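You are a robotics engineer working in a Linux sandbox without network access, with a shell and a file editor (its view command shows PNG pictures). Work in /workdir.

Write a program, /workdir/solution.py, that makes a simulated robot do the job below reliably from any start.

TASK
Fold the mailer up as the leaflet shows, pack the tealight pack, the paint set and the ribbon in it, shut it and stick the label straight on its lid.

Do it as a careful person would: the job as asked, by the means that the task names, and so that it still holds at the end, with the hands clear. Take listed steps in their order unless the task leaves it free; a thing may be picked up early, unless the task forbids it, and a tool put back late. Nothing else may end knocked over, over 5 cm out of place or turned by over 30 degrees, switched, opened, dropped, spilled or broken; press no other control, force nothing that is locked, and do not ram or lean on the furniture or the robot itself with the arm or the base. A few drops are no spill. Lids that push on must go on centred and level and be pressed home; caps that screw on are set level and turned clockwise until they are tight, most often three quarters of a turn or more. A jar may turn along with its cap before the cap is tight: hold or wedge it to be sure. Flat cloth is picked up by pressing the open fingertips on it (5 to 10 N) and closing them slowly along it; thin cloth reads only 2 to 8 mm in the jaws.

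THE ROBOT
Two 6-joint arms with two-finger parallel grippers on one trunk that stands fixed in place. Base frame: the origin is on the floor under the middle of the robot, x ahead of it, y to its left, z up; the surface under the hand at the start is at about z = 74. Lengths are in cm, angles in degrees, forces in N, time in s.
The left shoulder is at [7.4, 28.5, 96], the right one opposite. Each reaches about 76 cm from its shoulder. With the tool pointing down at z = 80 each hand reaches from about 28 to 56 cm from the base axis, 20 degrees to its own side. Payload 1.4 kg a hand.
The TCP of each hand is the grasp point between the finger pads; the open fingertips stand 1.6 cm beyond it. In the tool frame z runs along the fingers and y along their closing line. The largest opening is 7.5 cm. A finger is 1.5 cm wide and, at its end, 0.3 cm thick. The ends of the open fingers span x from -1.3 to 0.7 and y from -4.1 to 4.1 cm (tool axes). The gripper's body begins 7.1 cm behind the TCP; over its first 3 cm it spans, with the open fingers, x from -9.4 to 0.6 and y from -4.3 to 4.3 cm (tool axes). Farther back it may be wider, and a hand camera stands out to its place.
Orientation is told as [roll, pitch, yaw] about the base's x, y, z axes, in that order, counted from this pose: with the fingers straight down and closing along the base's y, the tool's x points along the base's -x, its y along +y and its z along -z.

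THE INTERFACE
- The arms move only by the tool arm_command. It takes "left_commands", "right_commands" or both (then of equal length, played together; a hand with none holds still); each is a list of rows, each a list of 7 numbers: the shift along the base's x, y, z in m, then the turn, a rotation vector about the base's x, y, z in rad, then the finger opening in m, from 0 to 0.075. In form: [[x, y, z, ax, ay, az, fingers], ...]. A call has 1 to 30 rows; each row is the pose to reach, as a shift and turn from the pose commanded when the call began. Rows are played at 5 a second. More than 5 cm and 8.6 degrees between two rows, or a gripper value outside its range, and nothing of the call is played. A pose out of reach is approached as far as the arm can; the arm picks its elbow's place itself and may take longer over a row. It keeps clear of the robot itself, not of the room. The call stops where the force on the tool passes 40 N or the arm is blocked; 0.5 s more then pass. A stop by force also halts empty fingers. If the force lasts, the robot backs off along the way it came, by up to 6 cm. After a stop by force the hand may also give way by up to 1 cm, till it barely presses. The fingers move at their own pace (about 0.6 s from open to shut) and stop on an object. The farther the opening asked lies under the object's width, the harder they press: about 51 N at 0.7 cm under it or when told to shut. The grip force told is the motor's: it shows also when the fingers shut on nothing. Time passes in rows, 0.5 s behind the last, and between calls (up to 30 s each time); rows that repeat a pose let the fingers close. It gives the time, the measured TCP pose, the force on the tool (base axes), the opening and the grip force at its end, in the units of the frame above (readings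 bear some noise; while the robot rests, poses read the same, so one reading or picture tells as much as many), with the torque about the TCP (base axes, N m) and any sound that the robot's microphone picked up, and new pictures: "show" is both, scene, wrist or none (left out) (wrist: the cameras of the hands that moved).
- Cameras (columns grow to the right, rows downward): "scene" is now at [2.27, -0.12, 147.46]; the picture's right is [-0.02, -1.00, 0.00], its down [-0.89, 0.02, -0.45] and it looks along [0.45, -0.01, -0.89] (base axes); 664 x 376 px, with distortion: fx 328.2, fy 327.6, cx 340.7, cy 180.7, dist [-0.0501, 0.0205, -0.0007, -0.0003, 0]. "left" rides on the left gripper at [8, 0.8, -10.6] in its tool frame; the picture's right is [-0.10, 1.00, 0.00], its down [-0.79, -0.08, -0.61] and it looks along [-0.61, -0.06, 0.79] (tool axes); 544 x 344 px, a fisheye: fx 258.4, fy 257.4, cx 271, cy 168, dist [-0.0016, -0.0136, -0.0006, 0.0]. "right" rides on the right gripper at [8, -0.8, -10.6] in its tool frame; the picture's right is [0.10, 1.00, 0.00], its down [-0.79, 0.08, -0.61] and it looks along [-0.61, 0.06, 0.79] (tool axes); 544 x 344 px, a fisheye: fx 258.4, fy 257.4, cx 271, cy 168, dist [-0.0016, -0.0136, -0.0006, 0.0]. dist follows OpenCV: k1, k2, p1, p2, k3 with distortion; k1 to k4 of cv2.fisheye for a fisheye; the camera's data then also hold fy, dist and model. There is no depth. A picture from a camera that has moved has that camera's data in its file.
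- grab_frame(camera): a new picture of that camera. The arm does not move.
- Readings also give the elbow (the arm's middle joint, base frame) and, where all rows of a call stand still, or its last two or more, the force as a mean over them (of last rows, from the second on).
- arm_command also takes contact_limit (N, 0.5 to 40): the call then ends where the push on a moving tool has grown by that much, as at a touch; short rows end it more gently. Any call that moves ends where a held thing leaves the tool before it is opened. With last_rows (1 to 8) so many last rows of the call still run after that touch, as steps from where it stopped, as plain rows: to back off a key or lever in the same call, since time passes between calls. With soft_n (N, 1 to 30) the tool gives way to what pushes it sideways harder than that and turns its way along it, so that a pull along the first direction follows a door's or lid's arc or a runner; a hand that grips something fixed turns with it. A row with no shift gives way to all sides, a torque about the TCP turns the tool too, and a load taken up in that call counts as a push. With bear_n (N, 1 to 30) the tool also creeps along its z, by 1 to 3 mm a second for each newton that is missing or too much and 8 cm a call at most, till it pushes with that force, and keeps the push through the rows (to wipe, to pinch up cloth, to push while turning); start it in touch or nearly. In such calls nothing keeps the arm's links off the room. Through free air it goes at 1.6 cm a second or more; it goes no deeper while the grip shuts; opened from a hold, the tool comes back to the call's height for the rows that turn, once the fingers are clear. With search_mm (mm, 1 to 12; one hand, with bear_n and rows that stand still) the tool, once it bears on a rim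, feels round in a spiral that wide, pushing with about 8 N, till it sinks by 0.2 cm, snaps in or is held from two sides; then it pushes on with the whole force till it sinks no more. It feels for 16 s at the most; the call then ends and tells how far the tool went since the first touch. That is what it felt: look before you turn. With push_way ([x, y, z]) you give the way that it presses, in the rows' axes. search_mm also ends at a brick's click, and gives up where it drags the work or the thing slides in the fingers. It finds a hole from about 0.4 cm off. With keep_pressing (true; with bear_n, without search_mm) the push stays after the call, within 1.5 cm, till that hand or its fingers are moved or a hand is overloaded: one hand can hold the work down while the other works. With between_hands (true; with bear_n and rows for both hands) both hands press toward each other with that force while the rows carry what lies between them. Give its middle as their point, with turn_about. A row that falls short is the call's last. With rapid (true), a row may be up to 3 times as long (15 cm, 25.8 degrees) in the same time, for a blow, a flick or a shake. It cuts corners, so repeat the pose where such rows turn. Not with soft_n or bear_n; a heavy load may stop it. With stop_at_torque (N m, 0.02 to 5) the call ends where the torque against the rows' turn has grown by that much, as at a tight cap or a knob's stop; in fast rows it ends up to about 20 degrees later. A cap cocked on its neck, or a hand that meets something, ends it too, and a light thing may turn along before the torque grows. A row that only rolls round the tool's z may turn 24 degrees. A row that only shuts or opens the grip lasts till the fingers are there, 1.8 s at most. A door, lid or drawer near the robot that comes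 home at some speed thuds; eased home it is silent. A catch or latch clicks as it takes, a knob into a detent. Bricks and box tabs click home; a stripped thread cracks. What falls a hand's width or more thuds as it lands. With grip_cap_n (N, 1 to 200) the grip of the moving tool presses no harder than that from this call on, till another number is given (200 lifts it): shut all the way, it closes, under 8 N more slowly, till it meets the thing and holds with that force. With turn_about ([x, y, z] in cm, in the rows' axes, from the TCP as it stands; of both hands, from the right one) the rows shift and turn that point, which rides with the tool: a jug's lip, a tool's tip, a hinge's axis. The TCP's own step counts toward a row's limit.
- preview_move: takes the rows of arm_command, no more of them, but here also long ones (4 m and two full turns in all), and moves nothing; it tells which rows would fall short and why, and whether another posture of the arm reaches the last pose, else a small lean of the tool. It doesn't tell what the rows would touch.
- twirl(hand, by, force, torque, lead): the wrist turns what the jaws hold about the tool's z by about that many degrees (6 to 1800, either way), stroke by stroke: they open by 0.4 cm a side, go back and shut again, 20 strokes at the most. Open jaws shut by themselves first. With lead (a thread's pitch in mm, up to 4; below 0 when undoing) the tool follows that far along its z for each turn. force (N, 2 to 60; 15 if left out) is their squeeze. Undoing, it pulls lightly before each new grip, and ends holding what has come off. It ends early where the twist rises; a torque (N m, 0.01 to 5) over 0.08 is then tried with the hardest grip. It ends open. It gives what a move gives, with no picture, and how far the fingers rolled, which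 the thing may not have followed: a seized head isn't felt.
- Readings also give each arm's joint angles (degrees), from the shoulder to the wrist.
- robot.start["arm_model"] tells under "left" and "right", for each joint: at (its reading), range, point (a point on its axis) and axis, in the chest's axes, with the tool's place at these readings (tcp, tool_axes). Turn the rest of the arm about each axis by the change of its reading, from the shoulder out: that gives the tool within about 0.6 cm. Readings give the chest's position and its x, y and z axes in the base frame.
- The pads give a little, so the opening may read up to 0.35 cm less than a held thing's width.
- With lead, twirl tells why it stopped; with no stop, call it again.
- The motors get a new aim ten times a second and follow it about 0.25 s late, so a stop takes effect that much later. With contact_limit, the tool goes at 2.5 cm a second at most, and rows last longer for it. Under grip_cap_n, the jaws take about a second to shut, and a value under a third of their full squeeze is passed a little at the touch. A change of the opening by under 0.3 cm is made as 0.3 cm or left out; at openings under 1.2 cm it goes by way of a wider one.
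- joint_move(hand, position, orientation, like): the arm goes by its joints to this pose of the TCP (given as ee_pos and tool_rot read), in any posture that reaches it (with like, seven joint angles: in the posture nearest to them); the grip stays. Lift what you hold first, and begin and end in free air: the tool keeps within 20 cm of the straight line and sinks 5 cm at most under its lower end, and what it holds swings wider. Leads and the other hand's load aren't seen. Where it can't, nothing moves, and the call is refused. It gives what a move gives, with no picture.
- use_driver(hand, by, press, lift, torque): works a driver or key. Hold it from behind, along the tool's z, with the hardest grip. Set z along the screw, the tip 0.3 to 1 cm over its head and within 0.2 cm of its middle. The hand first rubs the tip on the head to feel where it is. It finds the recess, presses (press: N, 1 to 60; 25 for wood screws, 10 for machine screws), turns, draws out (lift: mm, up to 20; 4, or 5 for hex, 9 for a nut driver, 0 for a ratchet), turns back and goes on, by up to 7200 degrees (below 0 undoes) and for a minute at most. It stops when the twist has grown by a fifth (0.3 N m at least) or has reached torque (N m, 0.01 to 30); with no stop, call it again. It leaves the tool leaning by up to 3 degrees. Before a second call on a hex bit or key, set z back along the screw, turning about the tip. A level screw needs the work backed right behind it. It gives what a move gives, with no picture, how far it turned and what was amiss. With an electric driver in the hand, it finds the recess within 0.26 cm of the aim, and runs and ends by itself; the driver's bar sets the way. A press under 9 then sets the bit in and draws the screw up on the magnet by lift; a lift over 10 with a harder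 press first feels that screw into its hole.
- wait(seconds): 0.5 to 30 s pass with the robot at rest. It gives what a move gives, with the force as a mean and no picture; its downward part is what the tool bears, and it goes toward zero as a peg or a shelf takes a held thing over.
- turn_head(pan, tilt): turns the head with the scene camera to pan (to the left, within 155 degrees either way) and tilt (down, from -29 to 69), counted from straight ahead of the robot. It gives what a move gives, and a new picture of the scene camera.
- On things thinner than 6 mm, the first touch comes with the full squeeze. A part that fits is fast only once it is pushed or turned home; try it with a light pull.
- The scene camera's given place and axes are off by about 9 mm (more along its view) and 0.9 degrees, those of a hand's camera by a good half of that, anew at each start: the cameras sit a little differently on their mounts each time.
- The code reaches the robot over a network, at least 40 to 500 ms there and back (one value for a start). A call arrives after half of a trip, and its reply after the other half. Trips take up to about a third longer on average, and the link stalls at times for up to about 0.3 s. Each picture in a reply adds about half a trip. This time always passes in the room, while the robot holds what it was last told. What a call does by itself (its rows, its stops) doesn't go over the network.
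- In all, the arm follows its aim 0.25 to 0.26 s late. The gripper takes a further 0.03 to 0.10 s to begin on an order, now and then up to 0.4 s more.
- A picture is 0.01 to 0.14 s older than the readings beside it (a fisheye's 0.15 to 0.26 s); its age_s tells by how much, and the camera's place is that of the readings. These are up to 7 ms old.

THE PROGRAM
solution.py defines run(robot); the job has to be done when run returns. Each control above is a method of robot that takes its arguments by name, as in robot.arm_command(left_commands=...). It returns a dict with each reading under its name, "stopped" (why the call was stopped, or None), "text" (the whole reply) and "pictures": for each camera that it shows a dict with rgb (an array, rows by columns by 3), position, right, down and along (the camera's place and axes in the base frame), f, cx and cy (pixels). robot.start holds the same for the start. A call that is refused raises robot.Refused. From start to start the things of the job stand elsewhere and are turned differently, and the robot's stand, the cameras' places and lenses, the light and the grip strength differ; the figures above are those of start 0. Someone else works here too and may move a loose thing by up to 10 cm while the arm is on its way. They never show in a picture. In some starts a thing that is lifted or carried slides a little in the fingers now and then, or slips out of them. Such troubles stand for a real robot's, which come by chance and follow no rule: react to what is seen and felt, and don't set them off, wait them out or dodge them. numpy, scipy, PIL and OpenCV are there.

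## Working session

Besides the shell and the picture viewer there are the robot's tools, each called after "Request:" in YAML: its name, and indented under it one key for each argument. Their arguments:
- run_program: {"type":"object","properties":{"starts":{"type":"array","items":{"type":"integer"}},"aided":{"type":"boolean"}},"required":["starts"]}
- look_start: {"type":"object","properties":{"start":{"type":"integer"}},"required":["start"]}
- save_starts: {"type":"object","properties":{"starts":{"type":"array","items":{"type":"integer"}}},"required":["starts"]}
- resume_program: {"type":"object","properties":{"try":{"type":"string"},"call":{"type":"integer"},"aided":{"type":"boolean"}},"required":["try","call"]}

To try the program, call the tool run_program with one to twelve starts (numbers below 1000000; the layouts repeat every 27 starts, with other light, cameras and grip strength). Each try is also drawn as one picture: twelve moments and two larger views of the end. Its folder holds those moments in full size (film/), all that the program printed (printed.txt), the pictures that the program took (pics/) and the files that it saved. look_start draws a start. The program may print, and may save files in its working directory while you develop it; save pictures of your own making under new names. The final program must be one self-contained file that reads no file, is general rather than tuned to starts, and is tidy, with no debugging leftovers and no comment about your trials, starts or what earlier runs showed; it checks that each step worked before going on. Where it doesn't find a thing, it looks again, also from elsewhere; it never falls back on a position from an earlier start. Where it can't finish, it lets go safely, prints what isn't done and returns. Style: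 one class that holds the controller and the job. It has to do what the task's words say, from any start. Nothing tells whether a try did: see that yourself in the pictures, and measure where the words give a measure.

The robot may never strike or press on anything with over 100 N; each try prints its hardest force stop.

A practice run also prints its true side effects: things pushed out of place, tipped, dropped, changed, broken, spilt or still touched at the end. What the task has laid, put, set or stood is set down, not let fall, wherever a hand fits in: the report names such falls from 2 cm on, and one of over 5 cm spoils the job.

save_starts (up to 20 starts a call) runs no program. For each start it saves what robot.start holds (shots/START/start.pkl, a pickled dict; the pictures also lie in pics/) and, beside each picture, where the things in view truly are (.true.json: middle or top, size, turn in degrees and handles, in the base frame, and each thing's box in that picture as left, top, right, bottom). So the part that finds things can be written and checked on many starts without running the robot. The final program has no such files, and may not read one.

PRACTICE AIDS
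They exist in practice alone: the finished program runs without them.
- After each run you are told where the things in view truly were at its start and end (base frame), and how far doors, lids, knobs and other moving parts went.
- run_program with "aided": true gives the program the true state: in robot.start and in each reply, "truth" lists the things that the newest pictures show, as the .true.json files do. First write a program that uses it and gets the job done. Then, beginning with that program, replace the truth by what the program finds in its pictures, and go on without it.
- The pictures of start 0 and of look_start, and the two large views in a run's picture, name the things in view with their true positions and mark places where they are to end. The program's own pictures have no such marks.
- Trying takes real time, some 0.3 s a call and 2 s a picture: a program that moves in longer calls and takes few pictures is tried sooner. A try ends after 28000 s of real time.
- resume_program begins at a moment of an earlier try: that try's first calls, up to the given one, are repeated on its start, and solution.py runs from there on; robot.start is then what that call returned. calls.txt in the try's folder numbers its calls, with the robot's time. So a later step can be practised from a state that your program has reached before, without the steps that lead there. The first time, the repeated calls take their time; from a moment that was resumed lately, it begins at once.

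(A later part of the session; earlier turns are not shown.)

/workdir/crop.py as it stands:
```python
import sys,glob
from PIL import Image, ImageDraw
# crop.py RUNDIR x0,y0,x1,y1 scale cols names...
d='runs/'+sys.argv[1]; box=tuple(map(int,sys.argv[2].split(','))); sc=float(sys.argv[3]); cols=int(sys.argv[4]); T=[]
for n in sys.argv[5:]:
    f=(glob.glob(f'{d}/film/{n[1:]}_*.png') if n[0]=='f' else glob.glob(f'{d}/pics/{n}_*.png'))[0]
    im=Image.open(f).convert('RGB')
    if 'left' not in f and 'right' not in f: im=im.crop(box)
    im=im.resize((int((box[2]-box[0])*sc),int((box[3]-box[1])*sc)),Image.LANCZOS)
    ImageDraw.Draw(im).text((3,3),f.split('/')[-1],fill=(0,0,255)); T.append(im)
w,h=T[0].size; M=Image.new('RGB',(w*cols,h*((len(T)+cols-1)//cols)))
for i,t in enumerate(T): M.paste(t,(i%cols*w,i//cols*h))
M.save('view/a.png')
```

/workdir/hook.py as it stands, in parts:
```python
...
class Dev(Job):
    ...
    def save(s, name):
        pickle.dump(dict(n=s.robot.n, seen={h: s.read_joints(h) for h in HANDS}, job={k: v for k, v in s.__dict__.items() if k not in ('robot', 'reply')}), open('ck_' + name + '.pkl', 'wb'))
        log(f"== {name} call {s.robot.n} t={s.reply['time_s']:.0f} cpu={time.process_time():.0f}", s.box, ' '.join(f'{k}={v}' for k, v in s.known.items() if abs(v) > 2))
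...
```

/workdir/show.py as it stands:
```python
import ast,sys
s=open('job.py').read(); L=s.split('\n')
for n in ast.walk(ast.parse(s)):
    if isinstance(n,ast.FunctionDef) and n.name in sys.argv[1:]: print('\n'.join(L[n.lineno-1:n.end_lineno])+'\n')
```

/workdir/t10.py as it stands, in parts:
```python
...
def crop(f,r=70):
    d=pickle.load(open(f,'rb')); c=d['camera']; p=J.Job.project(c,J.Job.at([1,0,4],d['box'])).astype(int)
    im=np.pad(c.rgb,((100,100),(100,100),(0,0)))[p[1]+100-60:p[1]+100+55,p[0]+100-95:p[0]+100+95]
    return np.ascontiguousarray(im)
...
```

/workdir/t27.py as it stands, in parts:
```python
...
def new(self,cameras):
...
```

View /workdir/runs/146_start225/film.png

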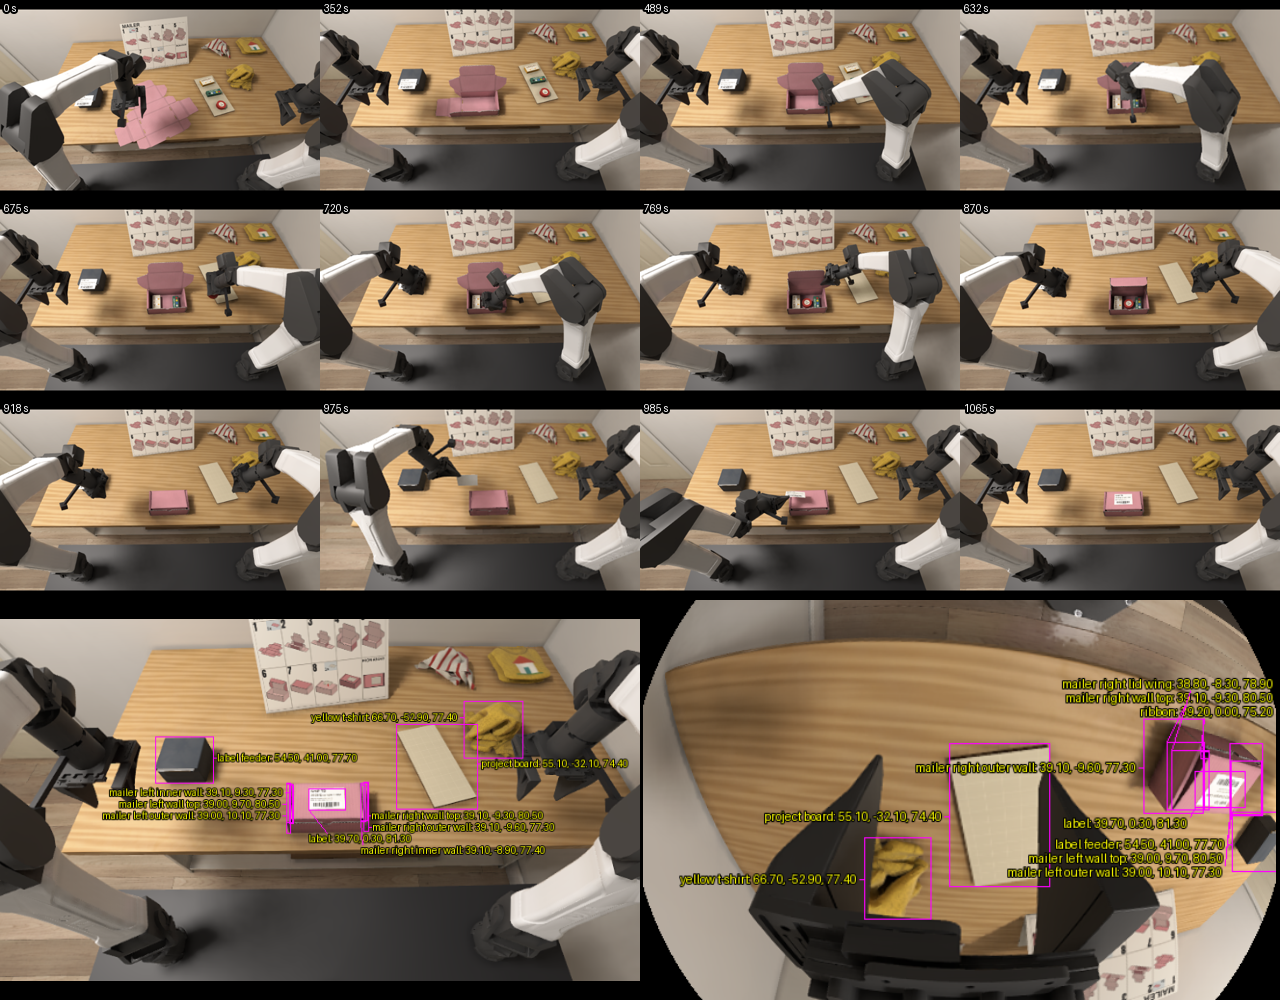

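```bash
cd /workdir; ls runs/146_start225/pics/*.png | tail -25; tail -75 runs/146_start225/calls.txt | cut -c1-170; cat runs/146_start225/printed.txt
```

```text
runs/146_start225/pics/607_scene.png
runs/146_start225/pics/612_scene.png
runs/146_start225/pics/617_scene.png
runs/146_start225/pics/663_scene.png
runs/146_start225/pics/664_scene.png
runs/146_start225/pics/669_scene.png
runs/146_start225/pics/674_scene.png
runs/146_start225/pics/703_scene.png
runs/146_start225/pics/704_scene.png
runs/146_start225/pics/707_scene.png
runs/146_start225/pics/708_left.png
runs/146_start225/pics/711_scene.png
runs/146_start225/pics/742_scene.png
runs/146_start225/pics/743_left.png
runs/146_start225/pics/746_scene.png
runs/146_start225/pics/747_scene.png
runs/146_start225/pics/750_scene.png
runs/146_start225/pics/753_left.png
runs/146_start225/pics/756_left.png
runs/146_start225/pics/792_scene.png
runs/146_start225/pics/793_scene.png
runs/146_start225/pics/796_scene.png
runs/146_start225/pics/825_scene.png
runs/146_start225/pics/836_scene.png
runs/146_start225/pics/837_scene.png
732 942.8 s arm_command
733 943.2 s preview_move
734 945.4 s arm_command
735 945.8 s preview_move
736 947.0 s arm_command
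737 947.4 s preview_move
738 948.8 s arm_command
739 949.1 s preview_move
740 951.2 s arm_command
741 951.5 s preview_move
742 955.2 s arm_command
743 955.5 s preview_move
744 958.6 s arm_command
745 959.0 s preview_move
746 960.6 s arm_command
747 961.0 s preview_move
748 962.6 s arm_command
749 963.0 s preview_move
750 964.6 s arm_command
751 965.0 s preview_move
752 968.9 s arm_command
753 969.2 s preview_move
754 973.1 s arm_command
755 973.4 s preview_move
756 974.7 s arm_command
757 975.0 s preview_move
758 976.3 s arm_command
759 976.7 s preview_move
760 977.9 s arm_command
761 978.3 s grab_frame
762 979.0 s grab_frame
763 979.7 s preview_move
764 984.5 s arm_command
765 984.9 s grab_frame
766 985.5 s preview_move
767 989.6 s arm_command
768 990.0 s preview_move
769 991.2 s arm_command
770 991.6 s preview_move
771 994.5 s arm_command
772 994.8 s preview_move
773 996.7 s arm_command
774 997.0 s preview_move
775 998.3 s arm_command
776 998.6 s preview_move
777 999.9 s arm_command
778 1000.2 s preview_move
779 1001.5 s arm_command
780 1001.9 s preview_move
781 1008.8 s arm_command
782 1009.2 s preview_move
783 1015.8 s arm_command
784 1016.2 s preview_move
785 1017.9 s arm_command
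786 1018.2 s preview_move
787 1022.7 s arm_command
788 1023.1 s preview_move
789 1024.9 s arm_command
790 1025.3 s preview_move
791 1030.6 s arm_command
792 1030.9 s preview_move
793 1033.0 s arm_command
794 1033.3 s grab_frame
795 1034.1 s preview_move
796 1040.9 s arm_command
797 1041.3 s preview_move
798 1048.2 s arm_command
799 1048.5 s preview_move
800 1055.4 s arm_command
801 1055.7 s preview_move
802 1061.0 s arm_command
803 1061.4 s preview_move
804 1064.0 s arm_command
805 1064.4 s grab_frame
806 1065.0 s grab_frame
The mailer is folded, packed, shut and labelled.
```

```bash
cd /workdir; wc -l src/*.py; cat src/8_job.py
```

```text
   151 src/1_head.py
   305 src/2_motion.py
   519 src/3_sight.py
   437 src/4_fold.py
   130 src/5_pack.py
   138 src/6_lid.py
   126 src/7_label.py
    83 src/8_job.py
  1889 total
    # ---------------------------------------------------------------- the job

    def steps(self):
        """What is to be done, the method that does it, and the creases that it leaves in doubt if it fails."""
        def flap(name, fold):
            return f"fold the {name.replace('_', ' ')} in", partial(self.fold_flap, name, fold), [name, "lid"]

        def side(hand):
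            return (f"roll the {hand} side wall over", partial(self.fold_side, hand),
                    [f"{hand}_outer", f"{hand}_inner"])

        return [("find the flat mailer", self.survey, []),
                ("raise the front wall", self.fold_front, ["front"]),
                flap("right_front_ear", self.fold_front_ear),
                ("raise the back wall", self.fold_back, ["back", "lid"]),
                flap("right_back_ear", self.fold_back_ear),
                ("set the back wall upright", self.straighten_back, ["lid"]),
                side("right"),
                ("change hands", self.change_hands, ["lid"]),
                flap("left_front_ear", self.fold_front_ear),
                flap("left_back_ear", self.fold_back_ear),
                side("left"),
                ("pack the three things", self.pack, ["lid"]),
                flap("left_wing", self.fold_wing),
                ("bend the tuck flap", self.fold_tuck, ["lid", "tuck"]),
                flap("right_wing", self.fold_wing),
                ("shut the lid", self.shut_lid, []),
                ("stick the label on", self.stick_label, [])]

    def let_go(self):
        """Stops pushing, sets down what is carried, opens both hands and takes them clear of the work.

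        A hand that holds the mailer opens last, once it has brought it back to where it was meant to be.
        """
        holds = {hand: self.aim(hand) for hand, arm in self.arms.items() if arm.held_box is not None}
        with suppress(RuntimeError, self.robot.Refused):
            self.move(**{hand: dict(push=(0, 0, 0), rows=5) for hand in HANDS})
        self.halt()
        with suppress(RuntimeError, self.robot.Refused):
            self.put_back()
        for hand, arm in sorted(self.arms.items(), key=lambda item: item[0] in holds):
            if hand == "left" and self.slip is not None:
                continue
            if hand in holds:
                with suppress(RuntimeError, self.robot.Refused):
                    self.move(step=1.2, rest=2, **{hand: dict(tip=holds[hand]["tip"], rot=holds[hand]["rot"])})
            with suppress(RuntimeError, self.robot.Refused):
                self.move(**{hand: dict(grip=min(self.width(hand) + 2.4, 7.5), rows=2)}, rest=2, grip_cap_n=200)
                arm.held_box, here = None, self.aim(hand)
                ways = [backed(here, 9), beside(backed(here, 5), 5 * UP), beside(here, 7 * UP)]
                if here["tip"][2] < TABLE + 21:
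                    self.move(step=1.5, **{hand: max(ways, key=lambda goal: min(self.margin(hand, goal), 1))})
        for hand, arm in self.arms.items():
            with suppress(RuntimeError, self.robot.Refused):
                self.park(hand)
            with suppress(self.robot.Refused):
                self.send_to(hand, np.array([30, 42 * SIDE[hand], 97.5]), DOWN)
                arm.q = self.read_joints(hand)

    def attempt(self, what, step, creases):
        """Does a step, beginning it anew if something goes wrong; tells whether it got done."""
        for _ in range(3):
            try:
                step()
                return True
            except (RuntimeError, self.robot.Refused) as trouble:
                print(f"Trying to {what}: {trouble}.")
                self.let_go()
                self.relocate(creases)
        return False

    def run(self):
        steps = self.steps()
        while steps and self.attempt(*steps[0]):
            steps.pop(0)
        if steps:
            print("Not done: " + "; ".join(what for what, _, _ in steps) + ".")
        else:
            print("The mailer is folded, packed, shut and labelled.")


def run(robot):
    Job(robot).run()
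```

```bash
cd /workdir; cat src/6_lid.py src/7_label.py; python crop.py 146_start225 170,40,520,330 1.3 4 742 746 750 792 793 796 825 836
```

```text
    # ---------------------------------------------------------------- shutting the lid

    def lid_grip(self, angle, press=0, **more):
        """The right fingers have the upright lid's edge between them."""
        return waypoint(self.folded("lid", [16.5, -7.1, 0], {"back": 90, "lid": angle}), sideways("right", 60, angle),
                        push=-press * UP, **more)

    def fold_wing(self, hand):
        """Swings a wing round into the jaws and squeezes it flat on the lid, so that it stays at a right angle."""
        side, wing = SIDE[hand], hand + "_wing"

        def push(angle, lid, grip, radius=3.5):
            rot = turn([0, 0, side * np.interp(angle, [45, 150], [15, 0])]) @ sideways(hand, 62 - 4 * side, 5)
            return self.poke(wing, 17.3, side * (8.62 + radius), {"back": 90, "lid": lid, wing: angle}, rot,
                             np.interp(angle, [0, 90, 150, 180], [0.9, 0.6, 0.4, 0.15]), 0, grip, side)

        holder, hold = OTHER[hand], self.pinch(OTHER[hand], 90, station=2)
        clear = beside(hold, [-1.8, 0, 0], grip=5)
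        self.place_tray()
        self.stand_by(*HANDS)
        self.approach(holder, beside(clear, 6 * UP, free=True), "lid")
        self.work(holder, [clear, hold], rest=3)
        if not 0.12 < self.width(holder) < 0.7:
            raise RuntimeError("the front wall can't be held")
        self.work(holder, {**hold, "push": -10 * UP})
        self.locate()
        lid, force = self.angles["lid"], np.array([-2.0, 0, 0])
        self.work(hand, [beside(push(-40, lid, 2), [0, 6 * side, 0], free=True), push(-40, lid, 2)])
        for angle in range(21, 126, 13):
            give = np.interp(angle, [20, 50, 70, 100], [11, 13, 9, 2])
            goal = push(angle, lid / 2 + give, np.interp(angle, [25, 70, 100, 125], [3, 6.3, 6.3, 4.8]))
            self.work(hand, {**goal, "push": force})
            force = turn([0, 0, 13 * side]) @ (force + goal["tip"] - self.local(self.where(hand)))
            force *= min(1, 8 / np.linalg.norm(force))
        self.work(hand, push(180, 5, 0, 2.4), rest=3)
        path = [push(angle, -3, grip, 3.3) for angle, grip in ((125, 4.2), (100, 5.5), (60, 6))]
        self.work(hand, path + [beside(path[-1], [0, 3.5 * side, 0])])
        self.work(holder, [hold, {**clear, "rows": 4}, beside(clear, 6 * UP)])
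        self.stand_by(*HANDS)
        self.angles["lid"] = 0

    def tuck_grip(self, lid, tuck, back, radius, grip=None, out=50, push=(0, 0, 0)):
        """One left finger lies on the tuck flap; without a given opening, the other lies on the lid's outside."""
        angles, rot = {"back": 90, "lid": lid, "tuck": tuck}, sideways("left", out, back)
        if grip is None:
            normal = np.array([cos(lid), 0, sin(lid)])
            span = self.folded("lid", [15, 0, 0], angles) - self.folded("tuck", [22.95 + radius, 0, -0.3], angles)
            grip = (0.2 + span @ normal) / (rot[:, 1] @ normal)
        return {**self.poke("tuck", 22.95 + radius, 0, angles, rot, 0.3, 0, grip, 1), "push": np.array(push, float)}

    def bend_tuck(self):
        """Bends the tuck flap over in small steps, always pushing square on it; tells whether it came round."""
        behind = self.tuck_grip(6, -35, 0, 4.2, 4)
        self.work("left", [beside(behind, [0, 13, 0], free=True), behind, self.tuck_grip(6, -5, 10, 3.7, 4)])
        tuck, force = 0, 2.5
        for _ in range(25):
            ahead = tuck + 12
            back, grip = (np.interp(ahead, [10, 40, 70, 100], keys) for keys in ([15, 25, 12, -5], [4, 4, 4.6, 5]))
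            push = -(force + ahead / 40) * np.array([cos(ahead + 3), 0, sin(ahead + 3)])
            goal = self.tuck_grip(6, ahead, back, 3.7, grip, push=push)
            self.work(left=beside(goal, self.lid_shift(), push=push), right=dict(push=[-push[0] / 2, 0, -6]), rest=2)
            u, _, z = (self.local(self.where("left")) - goal["rot"][:, 1] * grip / 2 - self.lid_shift()
                       - self.folded("tuck", [22.95, 0, 0], {"back": 90, "lid": 6}))
            tuck = atan(-u, z) - 2
            force += np.clip((ahead - tuck - 2) / 12, -0.6, 0.7)
            if tuck > 98 or not 2 < np.hypot(u, z) < 5.4:
                break
        bent = tuck > 98 and 2 < np.hypot(u, z) < 5.4
        if bent:
            self.work("left", [beside(self.tuck_grip(6, tuck, -8, 3.7), self.lid_shift(), push=-press * UP, rows=4)
                               for tuck, press in ((115, 6), (130, 5), (148, 3.5))], rest=3)
            self.work("left", [self.tuck_grip(6, 115, -5, 3.8), self.tuck_grip(6, 90, 0, 3.8, 5.5)])
        loose = self.tuck_grip(6, 50, 0, 4.4, 6.5)
        self.work("left", [beside(loose, (0 if bent else 3) * UP), beside(loose, [0, 12, 3])], right=dict(push=-6 * UP))
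        return bent

    def lid_shift(self):
        """How far the lid has pushed the right hand aside."""
        return (self.local(self.where("right")) - self.local(self.aim("right")["tip"])) * [1, 1, 0]

    def fold_tuck(self):
        """The right hand holds the lid by its edge while the left one bends the tuck flap."""
        self.place_tray()
        self.stand_by(*HANDS)
        for _ in range(3):
            around = self.lid_grip(np.clip(self.angles["lid"], -15, 0), grip=7)
            self.approach("right", beside(around, [0, -11, 0], free=True), "lid")
            self.work("right", [around, self.lid_grip(3, grip=5), self.lid_grip(5)], rest=3)
            self.work("right", self.lid_grip(5, 6))
            self.angles["lid"] = 5
            self.locate()
            held = self.width("right") > 0.12 and self.local(self.where("right"))[1] > -8.1
            bent = held and any(self.bend_tuck() for _ in range(3))
            self.work("right", self.lid_grip(5, grip=5), rest=2)
            self.work("right", beside(self.lid_grip(5, grip=5), [0, -9, 0]))
            if bent:
                self.angles["tuck"] = 78
                return
        raise RuntimeError("the tuck flap can't be bent")

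    def shut_lid(self):
        """Keeps the tuck flap bent under while the lid swings down behind the front wall, then presses it home."""
        def swing(lid, tuck, grip=None, back=0):
            back += lid - np.interp(lid, [6, 45], [16, 30])
            push = np.interp(lid, [20, 50], [-0.8, 0]), 0, np.interp(lid, [20, 60], [-3.4, -2.4])
            return self.tuck_grip(lid, tuck, back, 3.6, grip, np.interp(lid, [6, 45], [50, 35]), push)

        def press(lid, back, grip, force):
            rot = sideways("left", 35, back)
            return self.poke("lid", 19.93, 0, {"back": 90, "lid": lid}, rot, 0.2, force, grip, -1)

        start = max(self.lid_angle() + 3, 6)
        if start < 65:
            over = beside(swing(start, 50, 6.5, 10), 0.2 * UP)
            self.approach("left", beside(over, [0, 13, 0], free=True))
            self.work("left", [over, {**swing(start, 88, 5, 5), "push": -UP},
                               *({**swing(start, tuck, back=2), "push": -2 * UP} for tuck in (110, 128))], rest=2)
            for lid, tuck in ((25, 130), (45, 132), (55, 132), (65, 132), (75, 128)):
                if lid > start and self.drive("left", swing(lid, tuck), 0.4) > 1.3:
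                    self.work("left", [beside(goal, 0) for goal in (swing(start, 120), swing(start, 88, 5, 5), over)]
                              + [beside(over, [0, 13, 0])])
                    for hand in HANDS[:2 * (lid < 50)]:
                        self.fold_wing(hand)
                    raise RuntimeError("something is in the lid's way")
        else:
            self.approach("left", backed(press(70, 12, 3.7, 0), 8, free=True))
        self.work("left", [{**press(*keys), "rows": 4} for keys in (
            (76, 12, 3.7, 3), (80, 5, 7.5, 4), (87, 3, 7.5, 6), (90, 3, 7.5, 8))], rest=4)
        for force in (12, 16, 20, None):
            home = self.where("left")[2] < self.aim("left")["tip"][2] + 0.4
            if home or not force:
                break
            self.work("left", {**press(90, 3, 7.5, force), "rows": 4}, rest=4)
        self.work("left", [press(90, 3, 7.5, 0), backed(press(90, 3, 7.5, 0), 12)])
        self.angles["lid"] = 90
        if self.lid_angle() < 90 or not home:
            raise RuntimeError("the lid doesn't stay shut")

    # ---------------------------------------------------------------- the label

    def peel_label(self):
        """Pinches the corner that stands out of the feeder and peels the label off; gives its slip, or None."""
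        found, corner = self.seek("left", "label", FEEDER), np.array([-2.4, 3.1, 0])

        def go(path, **more):
            self.move(frame=lambda hand: np.r_[found.centre[:2], found.yaw], **more,
                      left=[{**goal, "tip": goal["tip"] + (found.centre[2] - TABLE) * UP} for goal in path])

        def peel(angle, force):
            return waypoint([-1.1 - 1.3 * cos(angle), corner[1], 1.3 * sin(angle)], label_grip(angle), step=0.7,
                            push=[-1, 0, force * sin(angle)])

        near = waypoint(corner + [-6, 2, 5], label_grip(30), 2.4)
        for _ in range(3):
            go([{**near, "free": True}], step=3.5, rest=2)
            last, found = found, self.find_thing(self.look("left"), "label", FEEDER, found.centre)
            if not found:
                return None
            if np.linalg.norm(found.centre - last.centre) < 1.5:
                break
        frame = [*found.centre[:2], found.yaw]
        pinches = [waypoint(corner, label_grip(dip), 2.4) for dip in range(12, 31, 3)]
        pinch = next((goal for goal in pinches
                      if self.margin("left", self.placed(beside(goal, [-3, 0, FEEDER]), frame)) > 0.5), pinches[-1])
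        go([beside(pinch, [-3, 0, 0])], rest=2)
        self.settle("left")
        for back in (0, 0.4, 0.8):
            go([beside(pinch, [-back, 0, 0], step=0.7)], rest=2)
            self.settle("left")
            self.move(left=dict(grip=0), rest=4, grip_cap_n=200)
            if self.width("left") < 0.2:
                break
            self.move(left=dict(grip=2.4), rest=3)
        else:
            go([beside(pinch, [-3, 0, 0]), near])
            return None
        go([peel(30, 1), peel(45, 2)])
        for force in (3, 5, 7, 9):
            go([peel(65, force)], rest=3)
            if self.where("left")[2] > found.centre[2] + 2.1:
                break
        go([waypoint(corner + [1, 0, 8], label_grip(65), step=0.7), waypoint(corner + [-3, -6, 12], label_grip(65))])
        return self.label_slip()

    def dabs(self, spots):
        """Waypoints of the right fingertips that press on these spots of the lid, one by one."""
        path = []
        for u, v in spots:
            down = waypoint([u, v, LID_TOP], lean("right", 0, 22, 10), push=-6 * UP)
            path += [beside(down, 0.9 * UP), down, down, beside(down, 0.9 * UP)]
        return path

    def lay_label(self):
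        """Lays the label down from its far edge on, and holds it there with the right hand to let go of its corner."""
        def lay(angle, height=0, **more):
            return waypoint([3.3 - 5.4 * cos(angle), 3.1, LID_TOP + 5.4 * sin(angle) + height], label_grip(dip), **more)

        slip = self.slip = self.peel_label() if self.slip is None else self.label_slip()
        if slip is None:
            raise RuntimeError("the label isn't in the fingers")
        self.locate()
        for dip in (30, 34, 38, 42):
            if self.margin("left", self.placed(lay(11), self.box - [0, 0, slip[2]])) > 0.3:
                break
        self.approach("left", beside(lay(30, 7), [-2, 6, 0], free=True))
        self.work(left=lay(30, 2, step=1.5), right=self.beside_lid(), rest=3)
        self.settle("left")
        self.arms["left"].held_box = np.r_[self.at([-slip[0], -slip[1], 0], self.box)[:2], self.box[2] - slip[2]]
        self.slip = None
        self.work("left", [lay(30, 1.5, step=1), *(lay(angle, step=0.5) for angle in (30, 20, 11))], rest=2)
        path = self.dabs([(2.2, -3.2), (2.2, -1.1), (2.2, 1.1), (2.2, 3.2), (0, -3.2), (0, -1.1), (1.2, 0.8)])
        self.work("right", beside(path[0], UP))
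        self.settle("right")
        self.work("right", path[:-1] + [dict(push=-10 * UP)], rest=2)
        loose = beside(lay(11), [0.3, 0, 0.5], grip=1.6)
        self.work("left", loose, rest=3)
        self.work("left", [*(beside(loose, [-far, 0.4 * far, 0.15 * far], step=0.7, rot=label_grip(dip + more))
                             for far, more in ((1.5, 0), (3, 4), (4.3, 10))),
                           beside(loose, [-4, 4, 8], rot=label_grip(55))])
        self.arms["left"].held_box = None
        self.work("right", path[-1])
        self.park("left")

    @staticmethod
    def beside_lid():
        return waypoint([0, -11, LID_TOP + 7], lean("right", 0, 22, 10), free=True)

    def label_on_lid(self):
        self.park(*HANDS)
        self.locate()
        return self.find_thing(self.look(), "label", LID_TOP)

    def stick_label(self):
        """Lays the label on the lid, unless it is there, and presses all of it on."""
        if self.slip is not None or not self.label_on_lid():
            self.lay_label()
        self.approach("right", self.beside_lid())
        self.work("right", [*self.dabs([(u, v) for u in (2.2, 0, -2.2) for v in (-3.4, -1.1, 1.1, 3.4)]),
                            self.beside_lid()])
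        found = self.label_on_lid()
        if not found or (abs(self.local(found.centre)[:2]) > [2.2, 4]).any() or abs(found.yaw - self.box[2]) > 10:
            raise RuntimeError("the label isn't straight on the lid")

    def label_slip(self):
        """Lets the label hang before the scene camera; gives how it has slid and turned in the fingers, or None.

        The turn is read from the free side edge, which a twist of the label doesn't affect, less what it sags.
        """
        self.move(left=waypoint([42, 10, TABLE + 22], label_grip(100), free=True), rest=3)
        self.settle("left")
        camera, rot = self.look(), turn([0, 98, 0])
        centre = self.where("left") + rot @ [2.1, -3.1, 0]
        ways = np.array([[*0.6 * rot[:, 0], 0, 0, 0], [*0.6 * rot[:, 1], 0, 0, 0], [0, 0, 0, *6 * rot[:, 2]]])
        fit = self.fit_thing(camera, "label", self.thing_mask(camera, "label", 0.6), centre, rot, ways,
                             np.mgrid[-4:5, -4:5, -6:7].reshape(3, -1).T)
        if fit.score < 0.45:
            return None
        over_edge = np.moveaxis(np.mgrid[-2.4:2.5:0.3, -6:-3:0.05, 0:1], 0, -1)[:, :, 0]
        pixels = self.project(camera, fit.centre + over_edge @ fit.rot.T)
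        colours = [self.sample(channel, pixels) for channel in self.channels(camera)]
        step = np.linalg.norm(np.gradient(colours, axis=2), axis=0) ** 4 + 1e-9
        slope = np.polyfit(over_edge[:, 0, 0], step @ over_edge[0, :, 1] / step.sum(1), 1)[0]
        return np.r_[((fit.centre - centre) @ rot)[:2], turn_of(rot.T @ fit.rot)[2] + atan(slope, 1) - 1.5]
```

View /workdir/view/a.png

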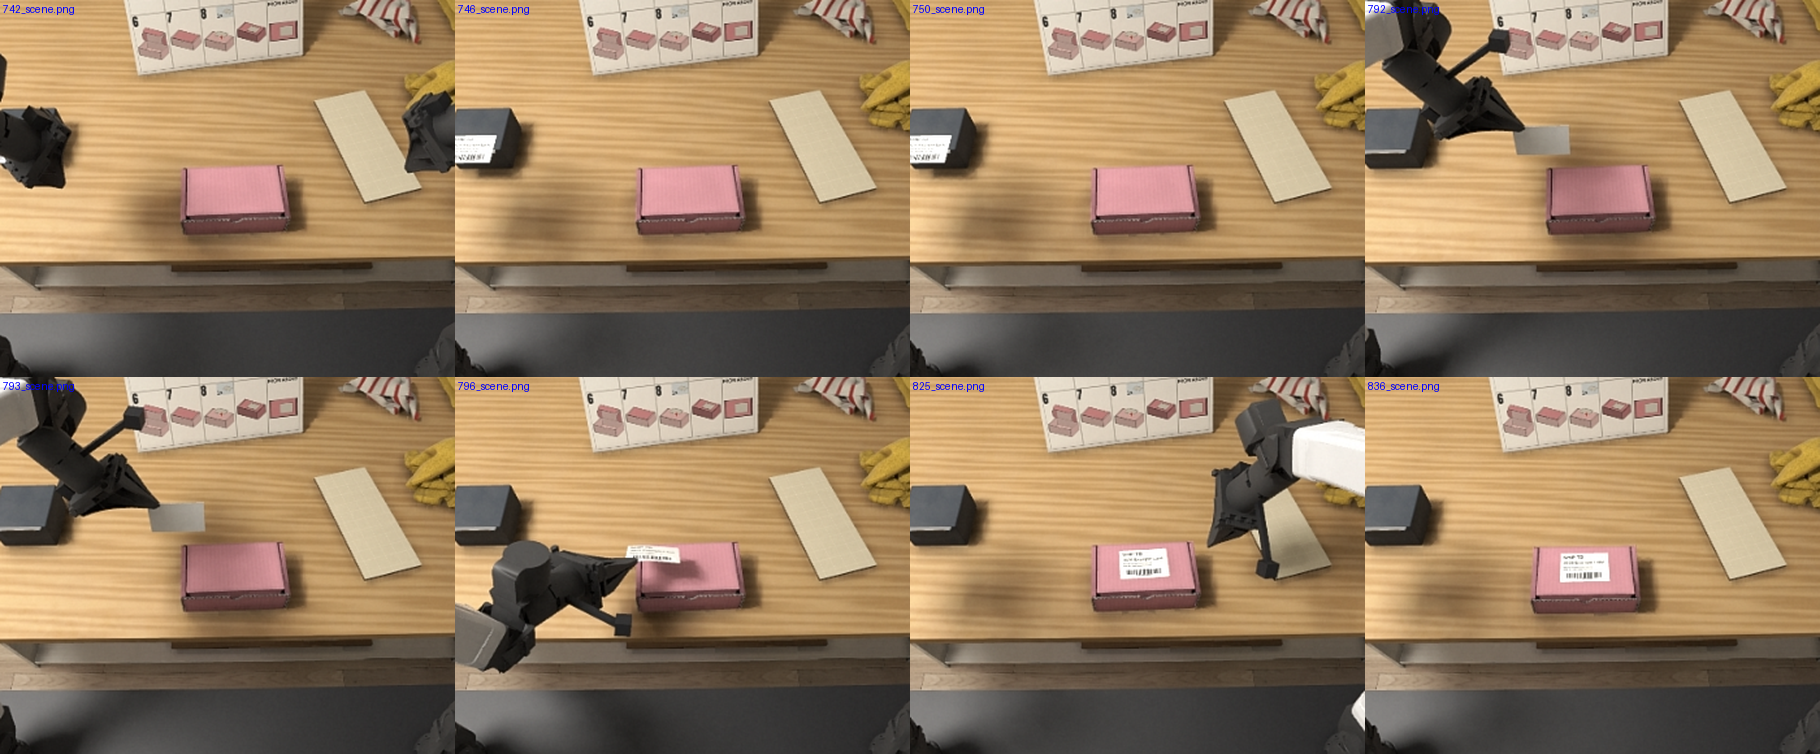

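```bash
cd /workdir; python - <<'E'
from PIL import Image, ImageDraw
import glob
def last_left(run):
    L=sorted(glob.glob(f'runs/{run}/pics/*_left.png'))
    return L
W=Image.new('RGB',(1800,1000))
r='146_start225'
fs=['742_scene','746_scene','837_scene']
for i,f in enumerate(fs):
    im=Image.open(f'runs/{r}/pics/{f}.png').crop((290,150,410,230)).resize((600,400),Image.LANCZOS); W.paste(im,(600*i,0))
W.paste(Image.open(f'runs/{r}/pics/743_left.png').resize((870,550)),(0,420))
L=last_left('146_start226'); print(L[-5:])
W.paste(Image.open(L[-3]).resize((870,550)),(900,420))
W.save('view/a.png')
E
python show.py lid_angle locate drive work
```

```text
['runs/146_start226/pics/032_left.png', 'runs/146_start226/pics/838_left.png', 'runs/146_start226/pics/871_left.png', 'runs/146_start226/pics/881_left.png', 'runs/146_start226/pics/884_left.png']
    def work(self, hand=None, path=None, **more):
        """Moves through waypoints in the mailer's frame."""
        self.move(frame=self.box_for, **({hand: path} if hand else {}), **more)

    def drive(self, hand, goal, tolerance=0.5):
        """Goes to a waypoint against a crease, the harder the farther it falls short; gives what is still missing."""
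        self.work(hand, goal)
        arm = self.arms[hand]
        way = arm.push[:3] / np.linalg.norm(arm.push[:3])
        for left in range(4, -1, -1):
            miss = (self.aim(hand)["tip"] - self.where(hand)) @ way
            if miss < tolerance or not left:
                return miss
            self.move(**{hand: dict(push=arm.push[:3] + way * min(1.3 * miss, 2.5))})

    def locate(self, *loose):
        """Looks where the mailer is now and how far the loose creases are bent; gives how far it had moved."""
        for reach in (2, 12):
            fit = self.fit_mailer(self.look(), loose, reach)
            if fit and fit.matched > max(20, 2 * fit.wrong):
                self.box, self.angles = fit.box, fit.angles
                return np.linalg.norm(fit.x[:3] / [1, 1, 4])
        raise RuntimeError("the mailer doesn't look as it should")

    def lid_angle(self):
        """How far the lid is down, as the left hand's camera sees it from the side; 90 when it is shut."""
        self.stand_by("left")
        self.locate()
        camera = self.look("left")
        red, green, blue = self.channels(camera)
        card = np.where((red * blue > 1.12 * green ** 2) & (red > 1.15 * green), 1, -1.0 * (red + green + blue > 150))

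        def evidence(lid):
            rims = self.rims({**self.angles, "lid": lid, "tuck": 79 if lid < 65 else 105}, self.local(camera.position))
            return (self.silhouette(self.project(camera, self.at(rims, self.box)), card.shape) * card).sum()

        self.angles["lid"] = max(range(-15, 91, 5), key=lambda lid: evidence(lid) + 120 * (lid == 90))
        return self.angles["lid"]
```

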